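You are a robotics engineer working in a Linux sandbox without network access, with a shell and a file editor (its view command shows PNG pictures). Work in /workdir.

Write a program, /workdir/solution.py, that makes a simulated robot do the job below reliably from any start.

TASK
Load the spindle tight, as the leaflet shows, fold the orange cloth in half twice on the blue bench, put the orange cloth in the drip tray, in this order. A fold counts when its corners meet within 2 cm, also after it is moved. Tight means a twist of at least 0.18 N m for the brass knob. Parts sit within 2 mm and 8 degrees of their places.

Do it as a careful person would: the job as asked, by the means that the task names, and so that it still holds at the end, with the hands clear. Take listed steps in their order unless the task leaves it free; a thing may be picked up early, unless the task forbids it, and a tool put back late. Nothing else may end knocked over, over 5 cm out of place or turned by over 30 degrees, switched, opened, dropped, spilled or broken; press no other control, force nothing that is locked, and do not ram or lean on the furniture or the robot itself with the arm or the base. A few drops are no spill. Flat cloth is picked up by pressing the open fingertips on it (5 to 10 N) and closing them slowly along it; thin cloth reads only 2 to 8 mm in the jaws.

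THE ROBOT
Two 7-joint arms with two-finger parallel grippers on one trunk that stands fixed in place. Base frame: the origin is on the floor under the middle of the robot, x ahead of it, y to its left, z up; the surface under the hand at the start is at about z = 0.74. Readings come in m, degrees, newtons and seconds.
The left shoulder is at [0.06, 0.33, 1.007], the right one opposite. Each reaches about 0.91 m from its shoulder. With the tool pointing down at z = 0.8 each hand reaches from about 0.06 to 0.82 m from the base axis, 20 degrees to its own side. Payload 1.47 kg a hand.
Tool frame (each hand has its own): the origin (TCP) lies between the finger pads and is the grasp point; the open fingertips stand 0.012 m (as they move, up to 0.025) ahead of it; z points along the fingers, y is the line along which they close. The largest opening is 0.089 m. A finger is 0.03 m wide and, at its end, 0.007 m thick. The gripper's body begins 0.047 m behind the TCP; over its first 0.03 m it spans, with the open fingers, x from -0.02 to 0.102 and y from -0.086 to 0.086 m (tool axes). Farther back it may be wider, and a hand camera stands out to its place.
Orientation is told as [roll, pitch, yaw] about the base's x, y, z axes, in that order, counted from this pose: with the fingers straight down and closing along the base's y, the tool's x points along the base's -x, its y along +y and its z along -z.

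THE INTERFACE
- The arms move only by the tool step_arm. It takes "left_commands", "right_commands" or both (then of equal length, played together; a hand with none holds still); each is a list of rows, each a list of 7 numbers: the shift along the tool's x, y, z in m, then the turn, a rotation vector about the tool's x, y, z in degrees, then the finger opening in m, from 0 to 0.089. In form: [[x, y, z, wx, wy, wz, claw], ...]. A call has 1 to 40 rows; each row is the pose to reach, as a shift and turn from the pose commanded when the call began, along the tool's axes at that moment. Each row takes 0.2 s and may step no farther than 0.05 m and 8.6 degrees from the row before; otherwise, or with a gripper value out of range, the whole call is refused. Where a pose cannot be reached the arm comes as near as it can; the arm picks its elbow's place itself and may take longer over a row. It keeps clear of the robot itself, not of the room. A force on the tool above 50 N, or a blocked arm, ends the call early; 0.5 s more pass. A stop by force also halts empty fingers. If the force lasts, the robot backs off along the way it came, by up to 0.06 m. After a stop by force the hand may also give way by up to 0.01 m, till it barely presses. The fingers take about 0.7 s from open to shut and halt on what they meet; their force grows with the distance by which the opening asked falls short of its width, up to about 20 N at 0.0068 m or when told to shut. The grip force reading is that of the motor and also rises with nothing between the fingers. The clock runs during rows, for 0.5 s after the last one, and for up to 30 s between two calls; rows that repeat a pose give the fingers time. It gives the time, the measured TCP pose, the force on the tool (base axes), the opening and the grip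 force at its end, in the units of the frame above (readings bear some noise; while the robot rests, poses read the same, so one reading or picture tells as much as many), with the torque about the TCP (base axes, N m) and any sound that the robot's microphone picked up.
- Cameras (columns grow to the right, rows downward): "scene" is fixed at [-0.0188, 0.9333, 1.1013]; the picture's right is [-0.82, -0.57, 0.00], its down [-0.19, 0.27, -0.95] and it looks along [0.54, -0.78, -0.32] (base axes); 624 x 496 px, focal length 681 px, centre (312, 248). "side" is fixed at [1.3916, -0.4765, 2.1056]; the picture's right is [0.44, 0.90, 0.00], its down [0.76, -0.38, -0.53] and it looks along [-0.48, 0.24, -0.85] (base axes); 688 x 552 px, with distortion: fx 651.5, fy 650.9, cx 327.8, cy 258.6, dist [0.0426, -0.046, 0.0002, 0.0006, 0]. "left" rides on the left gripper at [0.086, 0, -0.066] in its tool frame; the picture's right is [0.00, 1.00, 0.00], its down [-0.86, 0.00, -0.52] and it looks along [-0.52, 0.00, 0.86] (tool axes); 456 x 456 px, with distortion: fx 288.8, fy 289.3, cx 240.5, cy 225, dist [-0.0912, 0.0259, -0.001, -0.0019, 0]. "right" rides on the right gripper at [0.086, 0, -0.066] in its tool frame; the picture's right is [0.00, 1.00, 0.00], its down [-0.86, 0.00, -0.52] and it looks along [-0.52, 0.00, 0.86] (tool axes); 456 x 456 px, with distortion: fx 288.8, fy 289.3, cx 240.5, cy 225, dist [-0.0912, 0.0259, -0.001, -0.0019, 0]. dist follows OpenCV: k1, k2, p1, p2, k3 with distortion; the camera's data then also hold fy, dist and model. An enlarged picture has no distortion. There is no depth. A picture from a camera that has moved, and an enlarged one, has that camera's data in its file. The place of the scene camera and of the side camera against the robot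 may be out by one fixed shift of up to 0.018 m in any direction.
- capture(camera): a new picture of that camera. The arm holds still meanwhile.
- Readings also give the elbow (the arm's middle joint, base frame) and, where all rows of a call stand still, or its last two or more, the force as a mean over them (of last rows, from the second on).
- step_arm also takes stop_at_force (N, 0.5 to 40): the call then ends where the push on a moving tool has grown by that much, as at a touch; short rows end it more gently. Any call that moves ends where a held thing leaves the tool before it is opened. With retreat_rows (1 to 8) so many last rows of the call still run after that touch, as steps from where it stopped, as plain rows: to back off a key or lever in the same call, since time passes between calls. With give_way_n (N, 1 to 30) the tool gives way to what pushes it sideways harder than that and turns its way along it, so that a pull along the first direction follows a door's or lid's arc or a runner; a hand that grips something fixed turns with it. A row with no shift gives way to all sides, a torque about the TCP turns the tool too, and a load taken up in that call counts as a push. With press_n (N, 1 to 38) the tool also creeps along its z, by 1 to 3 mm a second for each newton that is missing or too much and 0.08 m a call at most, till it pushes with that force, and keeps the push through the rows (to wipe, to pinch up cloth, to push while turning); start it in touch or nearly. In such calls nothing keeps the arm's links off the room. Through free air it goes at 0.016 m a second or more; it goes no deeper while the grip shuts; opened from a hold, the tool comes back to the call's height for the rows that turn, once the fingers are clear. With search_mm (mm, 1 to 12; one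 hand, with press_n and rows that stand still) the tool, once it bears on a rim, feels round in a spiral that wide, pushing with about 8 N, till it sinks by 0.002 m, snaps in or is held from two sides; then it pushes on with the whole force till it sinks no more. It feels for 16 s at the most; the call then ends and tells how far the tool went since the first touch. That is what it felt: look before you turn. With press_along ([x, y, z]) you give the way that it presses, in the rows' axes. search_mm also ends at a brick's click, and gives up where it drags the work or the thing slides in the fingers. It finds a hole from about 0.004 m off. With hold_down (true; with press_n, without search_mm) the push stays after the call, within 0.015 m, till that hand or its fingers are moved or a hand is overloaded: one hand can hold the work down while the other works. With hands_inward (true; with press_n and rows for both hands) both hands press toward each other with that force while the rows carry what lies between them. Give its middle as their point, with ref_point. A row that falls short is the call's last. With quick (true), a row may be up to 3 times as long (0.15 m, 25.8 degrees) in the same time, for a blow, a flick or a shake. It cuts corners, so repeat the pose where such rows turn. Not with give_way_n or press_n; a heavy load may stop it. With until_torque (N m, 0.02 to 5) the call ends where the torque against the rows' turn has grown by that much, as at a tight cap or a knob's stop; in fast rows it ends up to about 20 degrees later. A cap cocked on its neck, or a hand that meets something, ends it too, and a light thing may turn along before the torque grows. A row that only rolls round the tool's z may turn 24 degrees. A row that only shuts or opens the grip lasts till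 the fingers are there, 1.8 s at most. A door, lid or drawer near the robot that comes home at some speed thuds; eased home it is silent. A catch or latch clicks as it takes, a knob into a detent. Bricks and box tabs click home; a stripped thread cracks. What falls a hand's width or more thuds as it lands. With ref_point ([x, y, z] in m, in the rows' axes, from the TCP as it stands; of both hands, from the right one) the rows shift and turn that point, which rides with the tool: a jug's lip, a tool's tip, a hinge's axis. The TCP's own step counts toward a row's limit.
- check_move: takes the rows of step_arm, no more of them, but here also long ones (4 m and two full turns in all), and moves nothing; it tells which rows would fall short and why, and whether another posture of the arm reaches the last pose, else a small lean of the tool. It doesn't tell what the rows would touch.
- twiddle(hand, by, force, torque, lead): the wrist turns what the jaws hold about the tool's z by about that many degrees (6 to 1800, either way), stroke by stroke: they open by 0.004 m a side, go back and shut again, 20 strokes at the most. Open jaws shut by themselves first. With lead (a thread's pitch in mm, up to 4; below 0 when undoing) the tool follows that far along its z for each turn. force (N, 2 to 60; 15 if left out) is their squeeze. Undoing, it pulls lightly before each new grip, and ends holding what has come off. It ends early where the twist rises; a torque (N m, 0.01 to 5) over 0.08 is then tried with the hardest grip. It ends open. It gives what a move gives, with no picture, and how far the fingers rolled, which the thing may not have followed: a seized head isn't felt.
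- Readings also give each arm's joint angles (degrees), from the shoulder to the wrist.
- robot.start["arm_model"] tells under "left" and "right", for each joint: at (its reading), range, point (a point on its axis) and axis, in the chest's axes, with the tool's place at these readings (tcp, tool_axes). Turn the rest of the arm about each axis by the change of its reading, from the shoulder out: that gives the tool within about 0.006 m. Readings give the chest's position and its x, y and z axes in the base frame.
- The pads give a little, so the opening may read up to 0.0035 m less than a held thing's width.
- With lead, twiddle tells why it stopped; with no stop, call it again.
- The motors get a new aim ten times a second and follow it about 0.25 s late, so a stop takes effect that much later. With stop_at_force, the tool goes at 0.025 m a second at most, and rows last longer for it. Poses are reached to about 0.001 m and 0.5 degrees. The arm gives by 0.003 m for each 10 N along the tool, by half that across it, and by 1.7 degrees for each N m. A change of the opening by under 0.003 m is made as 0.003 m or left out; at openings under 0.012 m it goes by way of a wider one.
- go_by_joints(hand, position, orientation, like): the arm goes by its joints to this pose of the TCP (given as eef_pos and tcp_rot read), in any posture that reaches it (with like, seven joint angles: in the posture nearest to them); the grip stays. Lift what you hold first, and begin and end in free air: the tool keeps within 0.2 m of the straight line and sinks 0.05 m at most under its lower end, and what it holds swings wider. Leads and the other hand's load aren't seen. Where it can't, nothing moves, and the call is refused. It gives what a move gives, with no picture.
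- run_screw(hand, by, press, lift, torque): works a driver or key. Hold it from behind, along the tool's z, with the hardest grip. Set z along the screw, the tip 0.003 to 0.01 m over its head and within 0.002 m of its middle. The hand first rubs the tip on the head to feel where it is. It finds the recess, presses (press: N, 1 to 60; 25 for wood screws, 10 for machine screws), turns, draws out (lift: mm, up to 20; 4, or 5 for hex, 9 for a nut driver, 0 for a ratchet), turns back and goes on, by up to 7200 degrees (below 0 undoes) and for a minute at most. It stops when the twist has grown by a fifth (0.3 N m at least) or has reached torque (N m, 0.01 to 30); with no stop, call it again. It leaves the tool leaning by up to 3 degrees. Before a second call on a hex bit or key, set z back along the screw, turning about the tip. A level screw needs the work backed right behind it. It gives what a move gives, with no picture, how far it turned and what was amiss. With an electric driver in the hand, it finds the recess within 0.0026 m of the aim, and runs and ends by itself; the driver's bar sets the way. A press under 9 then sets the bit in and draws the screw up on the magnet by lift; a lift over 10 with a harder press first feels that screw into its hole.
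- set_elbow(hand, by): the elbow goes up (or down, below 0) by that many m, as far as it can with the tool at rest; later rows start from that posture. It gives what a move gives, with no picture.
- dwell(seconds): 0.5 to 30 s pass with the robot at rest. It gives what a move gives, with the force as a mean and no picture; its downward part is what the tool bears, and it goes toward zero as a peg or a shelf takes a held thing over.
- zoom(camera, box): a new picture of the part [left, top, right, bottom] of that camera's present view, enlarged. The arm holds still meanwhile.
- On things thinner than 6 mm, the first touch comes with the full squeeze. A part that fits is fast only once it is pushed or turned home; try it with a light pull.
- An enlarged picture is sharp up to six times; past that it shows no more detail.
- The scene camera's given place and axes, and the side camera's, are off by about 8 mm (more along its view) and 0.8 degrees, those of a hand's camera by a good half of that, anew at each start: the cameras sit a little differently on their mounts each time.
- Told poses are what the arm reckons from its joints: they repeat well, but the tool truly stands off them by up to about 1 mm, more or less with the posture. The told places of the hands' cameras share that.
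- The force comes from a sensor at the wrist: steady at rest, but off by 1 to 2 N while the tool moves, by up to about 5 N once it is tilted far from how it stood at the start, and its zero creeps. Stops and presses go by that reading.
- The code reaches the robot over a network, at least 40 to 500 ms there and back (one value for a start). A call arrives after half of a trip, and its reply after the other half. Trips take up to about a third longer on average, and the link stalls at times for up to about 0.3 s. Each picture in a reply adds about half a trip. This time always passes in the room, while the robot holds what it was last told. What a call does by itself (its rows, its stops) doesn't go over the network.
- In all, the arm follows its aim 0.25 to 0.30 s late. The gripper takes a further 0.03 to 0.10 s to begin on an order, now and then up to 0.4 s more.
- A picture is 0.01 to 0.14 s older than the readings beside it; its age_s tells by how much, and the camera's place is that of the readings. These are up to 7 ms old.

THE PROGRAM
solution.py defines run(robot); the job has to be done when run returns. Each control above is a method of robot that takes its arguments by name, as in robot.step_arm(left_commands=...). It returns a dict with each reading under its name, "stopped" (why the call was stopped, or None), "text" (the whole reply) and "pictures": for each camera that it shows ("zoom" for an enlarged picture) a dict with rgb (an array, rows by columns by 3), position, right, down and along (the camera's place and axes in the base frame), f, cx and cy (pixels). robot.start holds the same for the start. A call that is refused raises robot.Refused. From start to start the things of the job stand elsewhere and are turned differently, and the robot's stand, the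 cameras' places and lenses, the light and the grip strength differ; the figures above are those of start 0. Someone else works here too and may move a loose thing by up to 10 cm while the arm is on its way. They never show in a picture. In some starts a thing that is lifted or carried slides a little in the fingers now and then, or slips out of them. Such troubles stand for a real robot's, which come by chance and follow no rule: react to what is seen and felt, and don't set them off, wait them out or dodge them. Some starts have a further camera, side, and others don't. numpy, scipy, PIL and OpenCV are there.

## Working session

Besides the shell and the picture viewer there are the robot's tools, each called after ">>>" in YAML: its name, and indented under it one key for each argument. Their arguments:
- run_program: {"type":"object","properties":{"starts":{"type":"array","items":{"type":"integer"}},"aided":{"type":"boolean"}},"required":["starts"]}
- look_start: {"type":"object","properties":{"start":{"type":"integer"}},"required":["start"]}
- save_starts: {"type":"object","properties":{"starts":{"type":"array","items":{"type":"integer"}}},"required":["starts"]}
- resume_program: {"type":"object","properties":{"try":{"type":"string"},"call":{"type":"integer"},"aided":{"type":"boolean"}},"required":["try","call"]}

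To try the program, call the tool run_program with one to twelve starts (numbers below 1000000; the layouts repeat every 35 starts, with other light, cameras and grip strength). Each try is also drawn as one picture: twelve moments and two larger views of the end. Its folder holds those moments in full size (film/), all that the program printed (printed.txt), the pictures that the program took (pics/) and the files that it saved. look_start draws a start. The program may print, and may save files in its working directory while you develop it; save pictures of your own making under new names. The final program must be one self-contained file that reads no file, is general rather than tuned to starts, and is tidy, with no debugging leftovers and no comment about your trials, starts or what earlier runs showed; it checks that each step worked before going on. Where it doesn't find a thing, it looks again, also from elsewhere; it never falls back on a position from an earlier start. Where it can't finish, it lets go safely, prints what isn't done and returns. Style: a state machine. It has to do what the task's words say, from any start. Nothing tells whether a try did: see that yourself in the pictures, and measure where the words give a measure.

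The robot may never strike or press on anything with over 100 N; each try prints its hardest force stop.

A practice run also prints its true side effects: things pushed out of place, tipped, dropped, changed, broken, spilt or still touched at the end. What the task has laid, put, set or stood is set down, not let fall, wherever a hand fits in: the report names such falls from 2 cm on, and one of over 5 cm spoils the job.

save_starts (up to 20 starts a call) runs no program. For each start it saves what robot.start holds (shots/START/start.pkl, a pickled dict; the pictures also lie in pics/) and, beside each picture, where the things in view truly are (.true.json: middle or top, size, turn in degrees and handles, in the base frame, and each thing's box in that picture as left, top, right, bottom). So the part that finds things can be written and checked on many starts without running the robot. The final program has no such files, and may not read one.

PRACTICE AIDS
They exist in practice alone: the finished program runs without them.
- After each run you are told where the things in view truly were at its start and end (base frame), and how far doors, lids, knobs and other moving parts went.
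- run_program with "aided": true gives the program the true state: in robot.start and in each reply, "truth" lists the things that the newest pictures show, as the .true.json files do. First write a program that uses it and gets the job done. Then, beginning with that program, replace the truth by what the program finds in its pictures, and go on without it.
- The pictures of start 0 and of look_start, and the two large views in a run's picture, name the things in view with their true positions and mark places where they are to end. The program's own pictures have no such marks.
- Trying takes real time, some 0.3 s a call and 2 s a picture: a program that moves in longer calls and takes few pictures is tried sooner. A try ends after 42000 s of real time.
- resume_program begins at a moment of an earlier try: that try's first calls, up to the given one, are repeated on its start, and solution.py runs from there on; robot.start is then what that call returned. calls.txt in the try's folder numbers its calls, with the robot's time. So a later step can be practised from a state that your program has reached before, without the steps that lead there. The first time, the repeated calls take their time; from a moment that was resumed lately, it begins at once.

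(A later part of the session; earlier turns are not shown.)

>>> run_program:
  starts: [601,604,607,610,613,616,619,622,625,628,631,634]
  aided: false

```text
start 601: the program ran to its end; ended at 601 s after 290 calls; force stops 0; side effects: none; picture: runs/133_start601/film.png
truly, at the start (base frame, m): dipping spindle middle [0.567, 0.241, 0.795], turned -108.0 degrees; white spacer middle [0.503, 0.314, 0.747], turned -100.0 degrees; large stator middle [0.381, 0.224, 0.75], turned 113.0 degrees; white spacer middle [0.552, 0.125, 0.747], turned 135.0 degrees; medium stator middle [0.252, 0.237, 0.748], turned 24.0 degrees; white spacer middle [0.386, 0.381, 0.747], turned 119.0 degrees; small stator middle [0.315, 0.12, 0.747], turned -103.0 degrees; brass knob middle [0.238, 0.103, 0.751], turned -131.0 degrees; orange cloth middle [0.42, -0.07, 0.741], its own corners [[0.285, 0.088, 0.741], [0.259, -0.2, 0.741], [0.555, -0.227, 0.741], [0.578, 0.056, 0.741]], 100% lying open; blue bench top [0.55, -0.05, 0.74], turned -90.0 degrees; drip tray top [0.507, -0.365, 0.744], turned -86.0 degrees; leaflet middle [0.754, 0.255, 0.873], turned -97.0 degrees; drip tray middle [0.507, -0.365, 0.75], turned -86.0 degrees
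truly, at the end (base frame, m): dipping spindle middle [0.57, 0.245, 0.795], turned -108.0 degrees; white spacer middle [0.57, 0.246, 0.755], turned -99.0 degrees; large stator middle [0.57, 0.245, 0.772], turned 113.0 degrees; white spacer middle [0.57, 0.245, 0.789], turned 136.0 degrees; medium stator middle [0.569, 0.245, 0.804], turned 20.0 degrees; white spacer middle [0.569, 0.246, 0.82], turned 116.0 degrees; small stator middle [0.57, 0.246, 0.834], turned -105.0 degrees; brass knob middle [0.57, 0.245, 0.853], turned -45.0 degrees; orange cloth middle [0.512, -0.37, 0.748], its own corners [[0.577, -0.293, 0.748], [0.573, -0.294, 0.747], [0.576, -0.3, 0.745], [0.574, -0.296, 0.75]], 26% lying open; blue bench top [0.55, -0.05, 0.74], turned -90.0 degrees; drip tray top [0.507, -0.365, 0.744], turned -86.0 degrees; drip tray middle [0.507, -0.365, 0.75], turned -86.0 degrees
The spindle is loaded tight and the folded cloth lies in the drip tray.

start 604: the program ran to its end; ended at 672 s after 325 calls; force stops 0; side effects: none; picture: runs/133_start604/film.png
truly, at the start (base frame, m): dipping spindle middle [0.57, 0.218, 0.795], turned 51.0 degrees; white spacer middle [0.45, 0.308, 0.747], turned -107.0 degrees; large stator middle [0.606, 0.063, 0.75], turned 178.0 degrees; white spacer middle [0.272, 0.135, 0.747], turned 5.0 degrees; medium stator middle [0.525, 0.111, 0.748], turned -61.0 degrees; white spacer middle [0.394, 0.151, 0.747], turned -33.0 degrees; small stator middle [0.293, 0.409, 0.747], turned -172.0 degrees; brass knob middle [0.436, 0.223, 0.751], turned -91.0 degrees; orange cloth middle [0.445, -0.127, 0.741], its own corners [[0.322, 0.04, 0.741], [0.275, -0.245, 0.741], [0.568, -0.294, 0.741],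 [0.612, -0.014, 0.741]], 100% lying open; blue bench top [0.55, -0.1, 0.74], turned -90.0 degrees; drip tray top [0.415, -0.487, 0.744], turned -55.0 degrees; leaflet middle [0.756, 0.149, 0.873], turned -93.0 degrees; drip tray middle [0.415, -0.487, 0.75], turned -55.0 degrees
truly, at the end (base frame, m): dipping spindle middle [0.578, 0.221, 0.795], turned 52.0 degrees; white spacer middle [0.577, 0.222, 0.755], turned -9.0 degrees; large stator middle [0.578, 0.222, 0.772], turned 178.0 degrees; white spacer middle [0.577, 0.221, 0.82], turned 5.0 degrees; medium stator middle [0.577, 0.221, 0.804], turned -65.0 degrees; white spacer middle [0.578, 0.222, 0.789], turned -33.0 degrees; small stator middle [0.577, 0.222, 0.834], turned -170.0 degrees; brass knob middle [0.578, 0.221, 0.853], turned -10.0 degrees; orange cloth middle [0.42, -0.486, 0.748], its own corners [[0.439, -0.387, 0.748], [0.437, -0.389, 0.746], [0.444, -0.394, 0.745], [0.439, -0.393, 0.75]], 27% lying open; blue bench top [0.55, -0.1, 0.74], turned -90.0 degrees; drip tray top [0.415, -0.487, 0.744], turned -55.0 degrees; drip tray middle [0.415, -0.487, 0.75], turned -55.0 degrees
calibrate: the medium stator is not where it was
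The spindle is loaded tight and the folded cloth lies in the drip tray.

start 607: the program ran to its end; ended at 649 s after 336 calls; force stops 0; side effects: none; picture: runs/133_start607/film.png
truly, at the start (base frame, m): dipping spindle middle [0.573, 0.119, 0.795], turned -86.0 degrees; white spacer middle [0.47, 0.13, 0.747], turned 95.0 degrees; large stator middle [0.391, 0.093, 0.75], turned -129.0 degrees; white spacer middle [0.559, 0.226, 0.747], turned -155.0 degrees; medium stator middle [0.489, 0.324, 0.748], turned 53.0 degrees; white spacer middle [0.505, 0.167, 0.747], turned -25.0 degrees; small stator middle [0.449, 0.215, 0.747], turned 164.0 degrees; brass knob middle [0.337, 0.381, 0.751], turned 173.0 degrees; orange cloth middle [0.485, -0.119, 0.741], its own corners [[0.353, 0.041, 0.741], [0.321, -0.246, 0.741], [0.617, -0.279, 0.741], [0.646, 0.003, 0.741]], 100% lying open; blue bench top [0.6, -0.1, 0.74], turned -90.0 degrees; drip tray top [0.527, -0.395, 0.744], turned -89.0 degrees; leaflet middle [0.773, 0.238, 0.873], turned -98.0 degrees
truly, at the end (base frame, m): dipping spindle middle [0.58, 0.122, 0.795], turned -80.0 degrees; white spacer middle [0.58, 0.121, 0.789], turned 100.0 degrees; large stator middle [0.581, 0.122, 0.772], turned -125.0 degrees; white spacer middle [0.58, 0.121, 0.82], turned -151.0 degrees; medium stator middle [0.58, 0.121, 0.804], turned 49.0 degrees; white spacer middle [0.58, 0.122, 0.755], turned 77.0 degrees; small stator middle [0.58, 0.122, 0.834], turned 164.0 degrees; brass knob middle [0.58, 0.122, 0.853], turned -150.0 degrees; orange cloth middle [0.53, -0.395, 0.748], its own corners [[0.6, -0.322, 0.748], [0.596, -0.322, 0.747], [0.599, -0.33, 0.745], [0.597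, -0.325, 0.75]], 26% lying open; blue bench top [0.6, -0.1, 0.74], turned -90.0 degrees; drip tray top [0.527, -0.395, 0.744], turned -89.0 degrees; drip tray middle [0.527, -0.395, 0.75], turned -89.0 degrees
calibrate: the medium stator is not where it was
The spindle is loaded tight and the folded cloth lies in the drip tray.

start 610: the program ran to its end; ended at 716 s after 314 calls; force stops 0; side effects: none; picture: runs/133_start610/film.png
truly, at the start (base frame, m): dipping spindle middle [0.559, 0.096, 0.795], turned 179.0 degrees; white spacer middle [0.393, 0.26, 0.747], turned 70.0 degrees; large stator middle [0.366, 0.156, 0.75], turned 93.0 degrees; white spacer middle [0.462, 0.141, 0.747], turned 101.0 degrees; medium stator middle [0.538, 0.182, 0.748], turned -24.0 degrees; white spacer middle [0.331, 0.084, 0.747], turned 163.0 degrees; small stator middle [0.365, 0.435, 0.747], turned 136.0 degrees; brass knob middle [0.626, 0.305, 0.751], turned -167.0 degrees; orange cloth middle [0.518, -0.112, 0.741], its own corners [[0.349, 0.008, 0.741], [0.394, -0.278, 0.741], [0.688, -0.231, 0.741], [0.641, 0.048, 0.741]], 100% lying open; blue bench top [0.6, -0.1, 0.74], turned -90.0 degrees; drip tray top [0.561, -0.468, 0.744], turned -122.0 degrees; drip tray middle [0.561, -0.468, 0.75], turned -122.0 degrees; leaflet middle [0.796, 0.205, 0.873], turned -90.0 degrees
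truly, at the end (base frame, m): dipping spindle middle [0.566, 0.097, 0.795], turned 178.0 degrees; white spacer middle [0.565, 0.097, 0.82], turned -140.0 degrees; large stator middle [0.566, 0.097, 0.772], turned 90.0 degrees; white spacer middle [0.566, 0.097, 0.755], turned 99.0 degrees; medium stator middle [0.565, 0.097, 0.804], turned -21.0 degrees; white spacer middle [0.566, 0.097, 0.789], turned 163.0 degrees; small stator middle [0.566, 0.097, 0.834], turned 129.0 degrees; brass knob middle [0.566, 0.097, 0.853], turned -25.0 degrees; orange cloth middle [0.553, -0.469, 0.747], its own corners [[0.65, -0.443, 0.748], [0.647, -0.443, 0.746], [0.645, -0.45, 0.745], [0.645, -0.445, 0.75]], 27% lying open; blue bench top [0.6, -0.1, 0.74], turned -90.0 degrees; drip tray top [0.561, -0.468, 0.744], turned -122.0 degrees; drip tray middle [0.561, -0.468, 0.75], turned -122.0 degrees
thread: stopped in row 7 (left hand): the held thing left the tool; the commanded pose is now the measured one
The spindle is loaded tight and the folded cloth lies in the drip tray.

start 613: the program ran to its end; ended at 611 s after 283 calls; force stops 0; side effects: none; picture: runs/133_start613/film.png
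truly, at the start (base frame, m): dipping spindle middle [0.496, 0.229, 0.795], turned 59.0 degrees; white spacer middle [0.349, 0.231, 0.747], turned -87.0 degrees; large stator middle [0.433, 0.122, 0.75], turned -112.0 degrees; white spacer middle [0.351, 0.068, 0.747], turned 97.0 degrees; medium stator middle [0.545, 0.413, 0.748], turned -78.0 degrees; white spacer middle [0.648, 0.271, 0.747], turned -43.0 degrees; small stator middle [0.544, 0.072, 0.747], turned -79.0 degrees; brass knob middle [0.365, 0.288, 0.751], turned -142.0 degrees; orange cloth middle [0.481, -0.127, 0.741], its own corners [[0.371, 0.049, 0.741], [0.302, -0.232, 0.741], [0.591, -0.303, 0.741], [0.656, -0.027, 0.741]], 100% lying open; blue bench top [0.6, -0.1, 0.74], turned -90.0 degrees; drip tray top [0.492, -0.442, 0.744], turned -74.0 degrees; drip tray middle [0.492, -0.442, 0.75], turned -74.0 degrees
truly, at the end (base frame, m): dipping spindle middle [0.503, 0.231, 0.795], turned 63.0 degrees; white spacer middle [0.504, 0.231, 0.755], turned -84.0 degrees; large stator middle [0.504, 0.231, 0.772], turned -108.0 degrees; white spacer middle [0.504, 0.231, 0.82], turned 97.0 degrees; medium stator middle [0.503, 0.231, 0.804], turned -75.0 degrees; white spacer middle [0.503, 0.231, 0.789], turned -34.0 degrees; small stator middle [0.504, 0.231, 0.834], turned -89.0 degrees; brass knob middle [0.503, 0.231, 0.853], turned -65.0 degrees; orange cloth middle [0.498, -0.452, 0.748], its own corners [[0.55, -0.366, 0.748], [0.545, -0.366, 0.747], [0.551, -0.373, 0.745], [0.548, -0.369, 0.75]], 26% lying open; blue bench top [0.6, -0.1, 0.74], turned -90.0 degrees; drip tray top [0.492, -0.442, 0.744], turned -74.0 degrees; drip tray middle [0.492, -0.442, 0.75], turned -74.0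 degrees
The spindle is loaded tight and the folded cloth lies in the drip tray.

start 616: the program ran to its end; ended at 619 s after 291 calls; force stops 0; side effects: none; picture: runs/133_start616/film.png
truly, at the start (base frame, m): dipping spindle middle [0.578, 0.078, 0.795], turned -85.0 degrees; white spacer middle [0.424, 0.077, 0.747], turned -66.0 degrees; large stator middle [0.587, 0.183, 0.75], turned -30.0 degrees; white spacer middle [0.549, 0.334, 0.747], turned 18.0 degrees; medium stator middle [0.496, 0.217, 0.748], turned -167.0 degrees; white spacer middle [0.561, 0.242, 0.747], turned 39.0 degrees; small stator middle [0.384, 0.285, 0.747], turned -23.0 degrees; brass knob middle [0.391, 0.225, 0.751], turned -39.0 degrees; orange cloth middle [0.48, -0.182, 0.741], its own corners [[0.338, -0.031, 0.741], [0.325, -0.319, 0.741], [0.623, -0.333, 0.741], [0.632, -0.049, 0.741]], 100% lying open; blue bench top [0.65, -0.15, 0.74], turned -90.0 degrees; drip tray top [0.6, -0.472, 0.744], turned -106.0 degrees; leaflet middle [0.809, 0.112, 0.873], turned -97.0 degrees
truly, at the end (base frame, m): dipping spindle middle [0.584, 0.079, 0.795], turned -85.0 degrees; white spacer middle [0.584, 0.079, 0.755], turned -65.0 degrees; large stator middle [0.584, 0.079, 0.772], turned -29.0 degrees; white spacer middle [0.584, 0.079, 0.82], turned 19.0 degrees; medium stator middle [0.584, 0.08, 0.804], turned -164.0 degrees; white spacer middle [0.584, 0.08, 0.789], turned 46.0 degrees; small stator middle [0.584, 0.079, 0.834], turned -20.0 degrees; brass knob middle [0.584, 0.079, 0.853], turned 9.0 degrees; orange cloth middle [0.596, -0.475, 0.747], its own corners [[0.681, -0.422, 0.748], [0.678, -0.422, 0.746], [0.68, -0.43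, 0.745], [0.678, -0.425, 0.75]], 26% lying open; blue bench top [0.65, -0.15, 0.74], turned -90.0 degrees; drip tray top [0.6, -0.472, 0.744], turned -106.0 degrees; drip tray middle [0.6, -0.472, 0.75], turned -106.0 degrees
The spindle is loaded tight and the folded cloth lies in the drip tray.

start 619: the program ran to its end; ended at 636 s after 328 calls; force stops 0; side effects: none; picture: runs/133_start619/film.png
truly, at the start (base frame, m): dipping spindle middle [0.473, 0.109, 0.795], turned -118.0 degrees; white spacer middle [0.291, 0.091, 0.747], turned -8.0 degrees; large stator middle [0.664, 0.128, 0.75], turned -68.0 degrees; white spacer middle [0.317, 0.217, 0.747], turned -147.0 degrees; medium stator middle [0.448, 0.332, 0.748], turned -47.0 degrees; white spacer middle [0.345, 0.254, 0.747], turned -73.0 degrees; small stator middle [0.379, 0.08, 0.747], turned 151.0 degrees; brass knob middle [0.514, 0.189, 0.751], turned -75.0 degrees; orange cloth middle [0.464, -0.135, 0.741], its own corners [[0.326, 0.02, 0.741], [0.306, -0.268, 0.741], [0.603, -0.29, 0.741], [0.619, -0.006, 0.741]], 100% lying open; blue bench top [0.6, -0.1, 0.74], turned -90.0 degrees; drip tray top [0.523, -0.498, 0.744], turned -100.0 degrees; leaflet middle [0.828, 0.178, 0.873], turned -90.0 degrees; drip tray middle [0.523, -0.498, 0.75], turned -100.0 degrees
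truly, at the end (base frame, m): dipping spindle middle [0.468, 0.107, 0.795], turned -118.0 degrees; white spacer middle [0.468, 0.106, 0.755], turned -9.0 degrees; large stator middle [0.468, 0.107, 0.772], turned 59.0 degrees; white spacer middle [0.468, 0.107, 0.789], turned -146.0 degrees; medium stator middle [0.468, 0.107, 0.804], turned 42.0 degrees; white spacer middle [0.468, 0.107, 0.82], turned -74.0 degrees; small stator middle [0.468, 0.107, 0.834], turned 151.0 degrees; brass knob middle [0.468, 0.107, 0.853], turned -108.0 degrees; orange cloth middle [0.521, -0.512, 0.748], its own corners [[0.603, -0.453, 0.748], [0.6, -0.455, 0.746], [0.601, -0.461, 0.745], [0.599, -0.456, 0.75]], 26% lying open; blue bench top [0.6, -0.1, 0.74], turned -90.0 degrees; drip tray top [0.523, -0.498, 0.744], turned -100.0 degrees; drip tray middle [0.523, -0.498, 0.75], turned -100.0 degrees
lift_off: stopped in row 6 (left hand): the held thing left the tool; the commanded pose is now the measured one
lift_off: stopped in row 5 (left hand): the held thing left the tool; the commanded pose is now the measured one
The spindle is loaded tight and the folded cloth lies in the drip tray.

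start 622: the program ran to its end; ended at 600 s after 283 calls; force stops 0; side effects: none; picture: runs/133_start622/film.png
truly, at the start (base frame, m): dipping spindle middle [0.676, 0.163, 0.795], turned 7.0 degrees; white spacer middle [0.591, 0.142, 0.747], turned -60.0 degrees; large stator middle [0.395, 0.397, 0.75], turned 116.0 degrees; white spacer middle [0.487, 0.371, 0.747], turned 74.0 degrees; medium stator middle [0.407, 0.284, 0.748], turned -122.0 degrees; white spacer middle [0.391, 0.164, 0.747], turned -64.0 degrees; small stator middle [0.727, 0.354, 0.747], turned -7.0 degrees; brass knob middle [0.552, 0.256, 0.751], turned -96.0 degrees; orange cloth middle [0.469, -0.026, 0.741], its own corners [[0.315, 0.113, 0.741], [0.325, -0.175, 0.741], [0.623, -0.165, 0.741], [0.61, 0.118, 0.741]], 100% lying open; blue bench top [0.65, -0.05, 0.74], turned -90.0 degrees; drip tray top [0.472, -0.414, 0.744], turned -72.0 degrees
truly, at the end (base frame, m): dipping spindle middle [0.679, 0.165, 0.795], turned 8.0 degrees; white spacer middle [0.68, 0.165, 0.755], turned -60.0 degrees; large stator middle [0.68, 0.165, 0.772], turned 115.0 degrees; white spacer middle [0.68, 0.165, 0.789], turned 74.0 degrees; medium stator middle [0.679, 0.165, 0.804], turned -125.0 degrees; white spacer middle [0.68, 0.165, 0.82], turned -65.0 degrees; small stator middle [0.679, 0.165, 0.834], turned -9.0 degrees; brass knob middle [0.679, 0.165, 0.853], turned 75.0 degrees; orange cloth middle [0.477, -0.416, 0.748], its own corners [[0.524, -0.326, 0.748], [0.522, -0.329, 0.746], [0.525, -0.335, 0.745], [0.522, -0.331, 0.75]], 26% lying open; blue bench top [0.65, -0.05, 0.74], turned -90.0 degrees; drip tray top [0.472, -0.414, 0.744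], turned -72.0 degrees; drip tray middle [0.472, -0.414, 0.75], turned -72.0 degrees
The spindle is loaded tight and the folded cloth lies in the drip tray.

start 625: the program ran to its end; ended at 659 s after 285 calls; force stops 0; side effects: none; picture: runs/133_start625/film.png
truly, at the start (base frame, m): dipping spindle middle [0.314, 0.337, 0.795], turned 168.0 degrees; white spacer middle [0.383, 0.067, 0.747], turned -154.0 degrees; large stator middle [0.59, 0.311, 0.75], turned -145.0 degrees; white spacer middle [0.381, 0.149, 0.747], turned 8.0 degrees; medium stator middle [0.499, 0.256, 0.748], turned -129.0 degrees; white spacer middle [0.483, 0.133, 0.747], turned 180.0 degrees; small stator middle [0.432, 0.197, 0.747], turned -20.0 degrees; brass knob middle [0.559, 0.132, 0.751], turned 100.0 degrees; orange cloth middle [0.419, -0.096, 0.741], its own corners [[0.265, 0.043, 0.741], [0.276, -0.246, 0.741], [0.573, -0.235, 0.741], [0.56, 0.049, 0.741]], 100% lying open; blue bench top [0.6, -0.1, 0.74], turned -90.0 degrees; drip tray top [0.495, -0.416, 0.744], turned -62.0 degrees; drip tray middle [0.495, -0.416, 0.75], turned -62.0 degrees
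truly, at the end (base frame, m): dipping spindle middle [0.318, 0.339, 0.795], turned 174.0 degrees; white spacer middle [0.319, 0.339, 0.82], turned -157.0 degrees; large stator middle [0.319, 0.34, 0.772], turned -130.0 degrees; white spacer middle [0.318, 0.339, 0.755], turned -2.0 degrees; medium stator middle [0.318, 0.34, 0.804], turned -126.0 degrees; white spacer middle [0.318, 0.34, 0.789], turned -179.0 degrees; small stator middle [0.319, 0.339, 0.834], turned -13.0 degrees; brass knob middle [0.318, 0.339, 0.853], turned -142.0 degrees; orange cloth middle [0.498, -0.418, 0.748], its own corners [[0.527, -0.321, 0.748], [0.523, -0.325, 0.746], [0.53, -0.33, 0.745], [0.526, -0.326, 0.75]], 27% lying open; blue bench top [0.6, -0.1, 0.74], turned -90.0 degrees; drip tray top [0.495, -0.416, 0.744], turned -62.0 degrees; drip tray middle [0.495, -0.416, 0.75], turned -62.0 degrees
The spindle is loaded tight and the folded cloth lies in the drip tray.

start 628: the program ran to its end; ended at 547 s after 273 calls; force stops 0; side effects: none; picture: runs/133_start628/film.png
truly, at the start (base frame, m): dipping spindle middle [0.535, 0.353, 0.795], turned 107.0 degrees; white spacer middle [0.399, 0.38, 0.747], turned 149.0 degrees; large stator middle [0.541, 0.251, 0.75], turned 124.0 degrees; white spacer middle [0.258, 0.32, 0.747], turned -22.0 degrees; medium stator middle [0.312, 0.308, 0.748], turned -92.0 degrees; white spacer middle [0.563, 0.179, 0.747], turned -107.0 degrees; small stator middle [0.31, 0.148, 0.747], turned 68.0 degrees; brass knob middle [0.372, 0.291, 0.751], turned 34.0 degrees; orange cloth middle [0.443, -0.077, 0.741], its own corners [[0.295, 0.069, 0.741], [0.293, -0.22, 0.741], [0.591, -0.222, 0.741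], [0.59, 0.062, 0.741]], 98% lying open; blue bench top [0.55, -0.05, 0.74], turned -90.0 degrees; drip tray top [0.387, -0.427, 0.744], turned -94.0 degrees
truly, at the end (base frame, m): dipping spindle middle [0.537, 0.353, 0.795], turned 108.0 degrees; white spacer middle [0.537, 0.353, 0.755], turned 138.0 degrees; large stator middle [0.537, 0.353, 0.772], turned 123.0 degrees; white spacer middle [0.537, 0.353, 0.82], turned -22.0 degrees; medium stator middle [0.537, 0.353, 0.804], turned -90.0 degrees; white spacer middle [0.537, 0.353, 0.789], turned -107.0 degrees; small stator middle [0.537, 0.353, 0.834], turned 67.0 degrees; brass knob middle [0.537, 0.353, 0.853], turned 106.0 degrees; orange cloth middle [0.393, -0.429, 0.747], its own corners [[0.469, -0.364, 0.748], [0.469, -0.365, 0.747], [0.471, -0.373, 0.745], [0.465, -0.367, 0.75]], 26% lying open; blue bench top [0.55, -0.05, 0.74], turned -90.0 degrees; drip tray top [0.387, -0.427, 0.744], turned -94.0 degrees; drip tray middle [0.387, -0.427, 0.75], turned -94.0 degrees
The spindle is loaded tight and the folded cloth lies in the drip tray.

start 631: the program ran to its end; ended at 689 s after 309 calls; force stops 0; side effects: none; picture: runs/133_start631/film.png
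truly, at the start (base frame, m): dipping spindle middle [0.522, 0.353, 0.795], turned 2.0 degrees; white spacer middle [0.336, 0.17, 0.747], turned -94.0 degrees; large stator middle [0.546, 0.116, 0.75], turned 91.0 degrees; white spacer middle [0.568, 0.232, 0.747], turned -135.0 degrees; medium stator middle [0.339, 0.302, 0.748], turned 107.0 degrees; white spacer middle [0.568, 0.186, 0.747], turned 140.0 degrees; small stator middle [0.482, 0.198, 0.747], turned -11.0 degrees; brass knob middle [0.38, 0.07, 0.751], turned -130.0 degrees; orange cloth middle [0.428, -0.146, 0.741], its own corners [[0.296, 0.014, 0.741], [0.265, -0.274, 0.741], [0.561, -0.306, 0.741], [0.588, -0.023, 0.741]], 100% lying open; blue bench top [0.55, -0.1, 0.74], turned -90.0 degrees; drip tray top [0.444, -0.431, 0.744], turned -88.0 degrees; leaflet middle [0.757, 0.188, 0.873], turned -96.0 degrees; drip tray middle [0.444, -0.431, 0.75], turned -88.0 degrees
truly, at the end (base frame, m): dipping spindle middle [0.526, 0.363, 0.795], turned 16.0 degrees; white spacer middle [0.526, 0.363, 0.82], turned -95.0 degrees; large stator middle [0.526, 0.363, 0.772], turned 100.0 degrees; white spacer middle [0.526, 0.363, 0.755], turned -115.0 degrees; medium stator middle [0.526, 0.363, 0.804], turned 112.0 degrees; white spacer middle [0.526, 0.363, 0.789], turned 142.0 degrees; small stator middle [0.526, 0.363, 0.834], turned 100.0 degrees; brass knob middle [0.526, 0.363, 0.853], turned 56.0 degrees; orange cloth middle [0.44, -0.433, 0.748], its own corners [[0.508, -0.359, 0.748], [0.504, -0.359, 0.746], [0.508, -0.366, 0.745], [0.505, -0.362, 0.75]], 26% lying open; blue bench top [0.55, -0.1, 0.74], turned -90.0 degrees; drip tray top [0.444, -0.431, 0.744], turned -88.0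 degrees; drip tray middle [0.444, -0.431, 0.75], turned -88.0 degrees
fetch: the small stator is not where it was
The spindle is loaded tight and the folded cloth lies in the drip tray.

start 634: the program ran to its end; ended at 721 s after 313 calls; force stops 0; side effects: none; picture: runs/133_start634/film.png
truly, at the start (base frame, m): dipping spindle middle [0.346, 0.17, 0.795], turned 110.0 degrees; white spacer middle [0.237, 0.098, 0.747], turned -141.0 degrees; large stator middle [0.476, 0.114, 0.75], turned -16.0 degrees; white spacer middle [0.404, 0.028, 0.747], turned -97.0 degrees; medium stator middle [0.463, 0.275, 0.748], turned -55.0 degrees; white spacer middle [0.546, 0.055, 0.747], turned -29.0 degrees; small stator middle [0.283, 0.263, 0.747], turned -148.0 degrees; brass knob middle [0.47, 0.214, 0.751], turned 57.0 degrees; orange cloth middle [0.379, -0.179, 0.741], its own corners [[0.224, -0.042, 0.741], [0.237, -0.33, 0.741], [0.535, -0.316, 0.741], [0.518, -0.033, 0.741]], 100% lying open; blue bench top [0.55, -0.15, 0.74], turned -90.0 degrees; drip tray top [0.43, -0.535, 0.744], turned -71.0 degrees; leaflet middle [0.738, 0.141, 0.873], turned -87.0 degrees; drip tray middle [0.43, -0.535, 0.75], turned -71.0 degrees
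truly, at the end (base frame, m): dipping spindle middle [0.348, 0.171, 0.795], turned 114.0 degrees; white spacer middle [0.348, 0.171, 0.755], turned -138.0 degrees; large stator middle [0.348, 0.171, 0.772], turned -14.0 degrees; white spacer middle [0.348, 0.172, 0.789], turned -95.0 degrees; medium stator middle [0.348, 0.171, 0.804], turned 46.0 degrees; white spacer middle [0.348, 0.171, 0.82], turned -27.0 degrees; small stator middle [0.348, 0.172, 0.834], turned -149.0 degrees; brass knob middle [0.348, 0.171, 0.853], turned 7.0 degrees; orange cloth middle [0.434, -0.539, 0.748], its own corners [[0.481, -0.45, 0.748], [0.477, -0.452, 0.746], [0.483, -0.458, 0.745], [0.48, -0.455, 0.75]], 26% lying open; blue bench top [0.55, -0.15, 0.74], turned -90.0 degrees; drip tray top [0.43, -0.535, 0.744], turned -71.0 degrees; drip tray middle [0.43, -0.535, 0.75], turned -71.0 degrees
fetch: the medium stator is not where it was
The spindle is loaded tight and the folded cloth lies in the drip tray.
```

```bash
cd /workdir && md5sum solution.py keep/final_v9.py runs/133_start634/solution.py
```

```text
6b8e02aa21357dc1bcc3f982100dd7c4  solution.py
6b8e02aa21357dc1bcc3f982100dd7c4  keep/final_v9.py
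6b8e02aa21357dc1bcc3f982100dd7c4  runs/133_start634/solution.py
```

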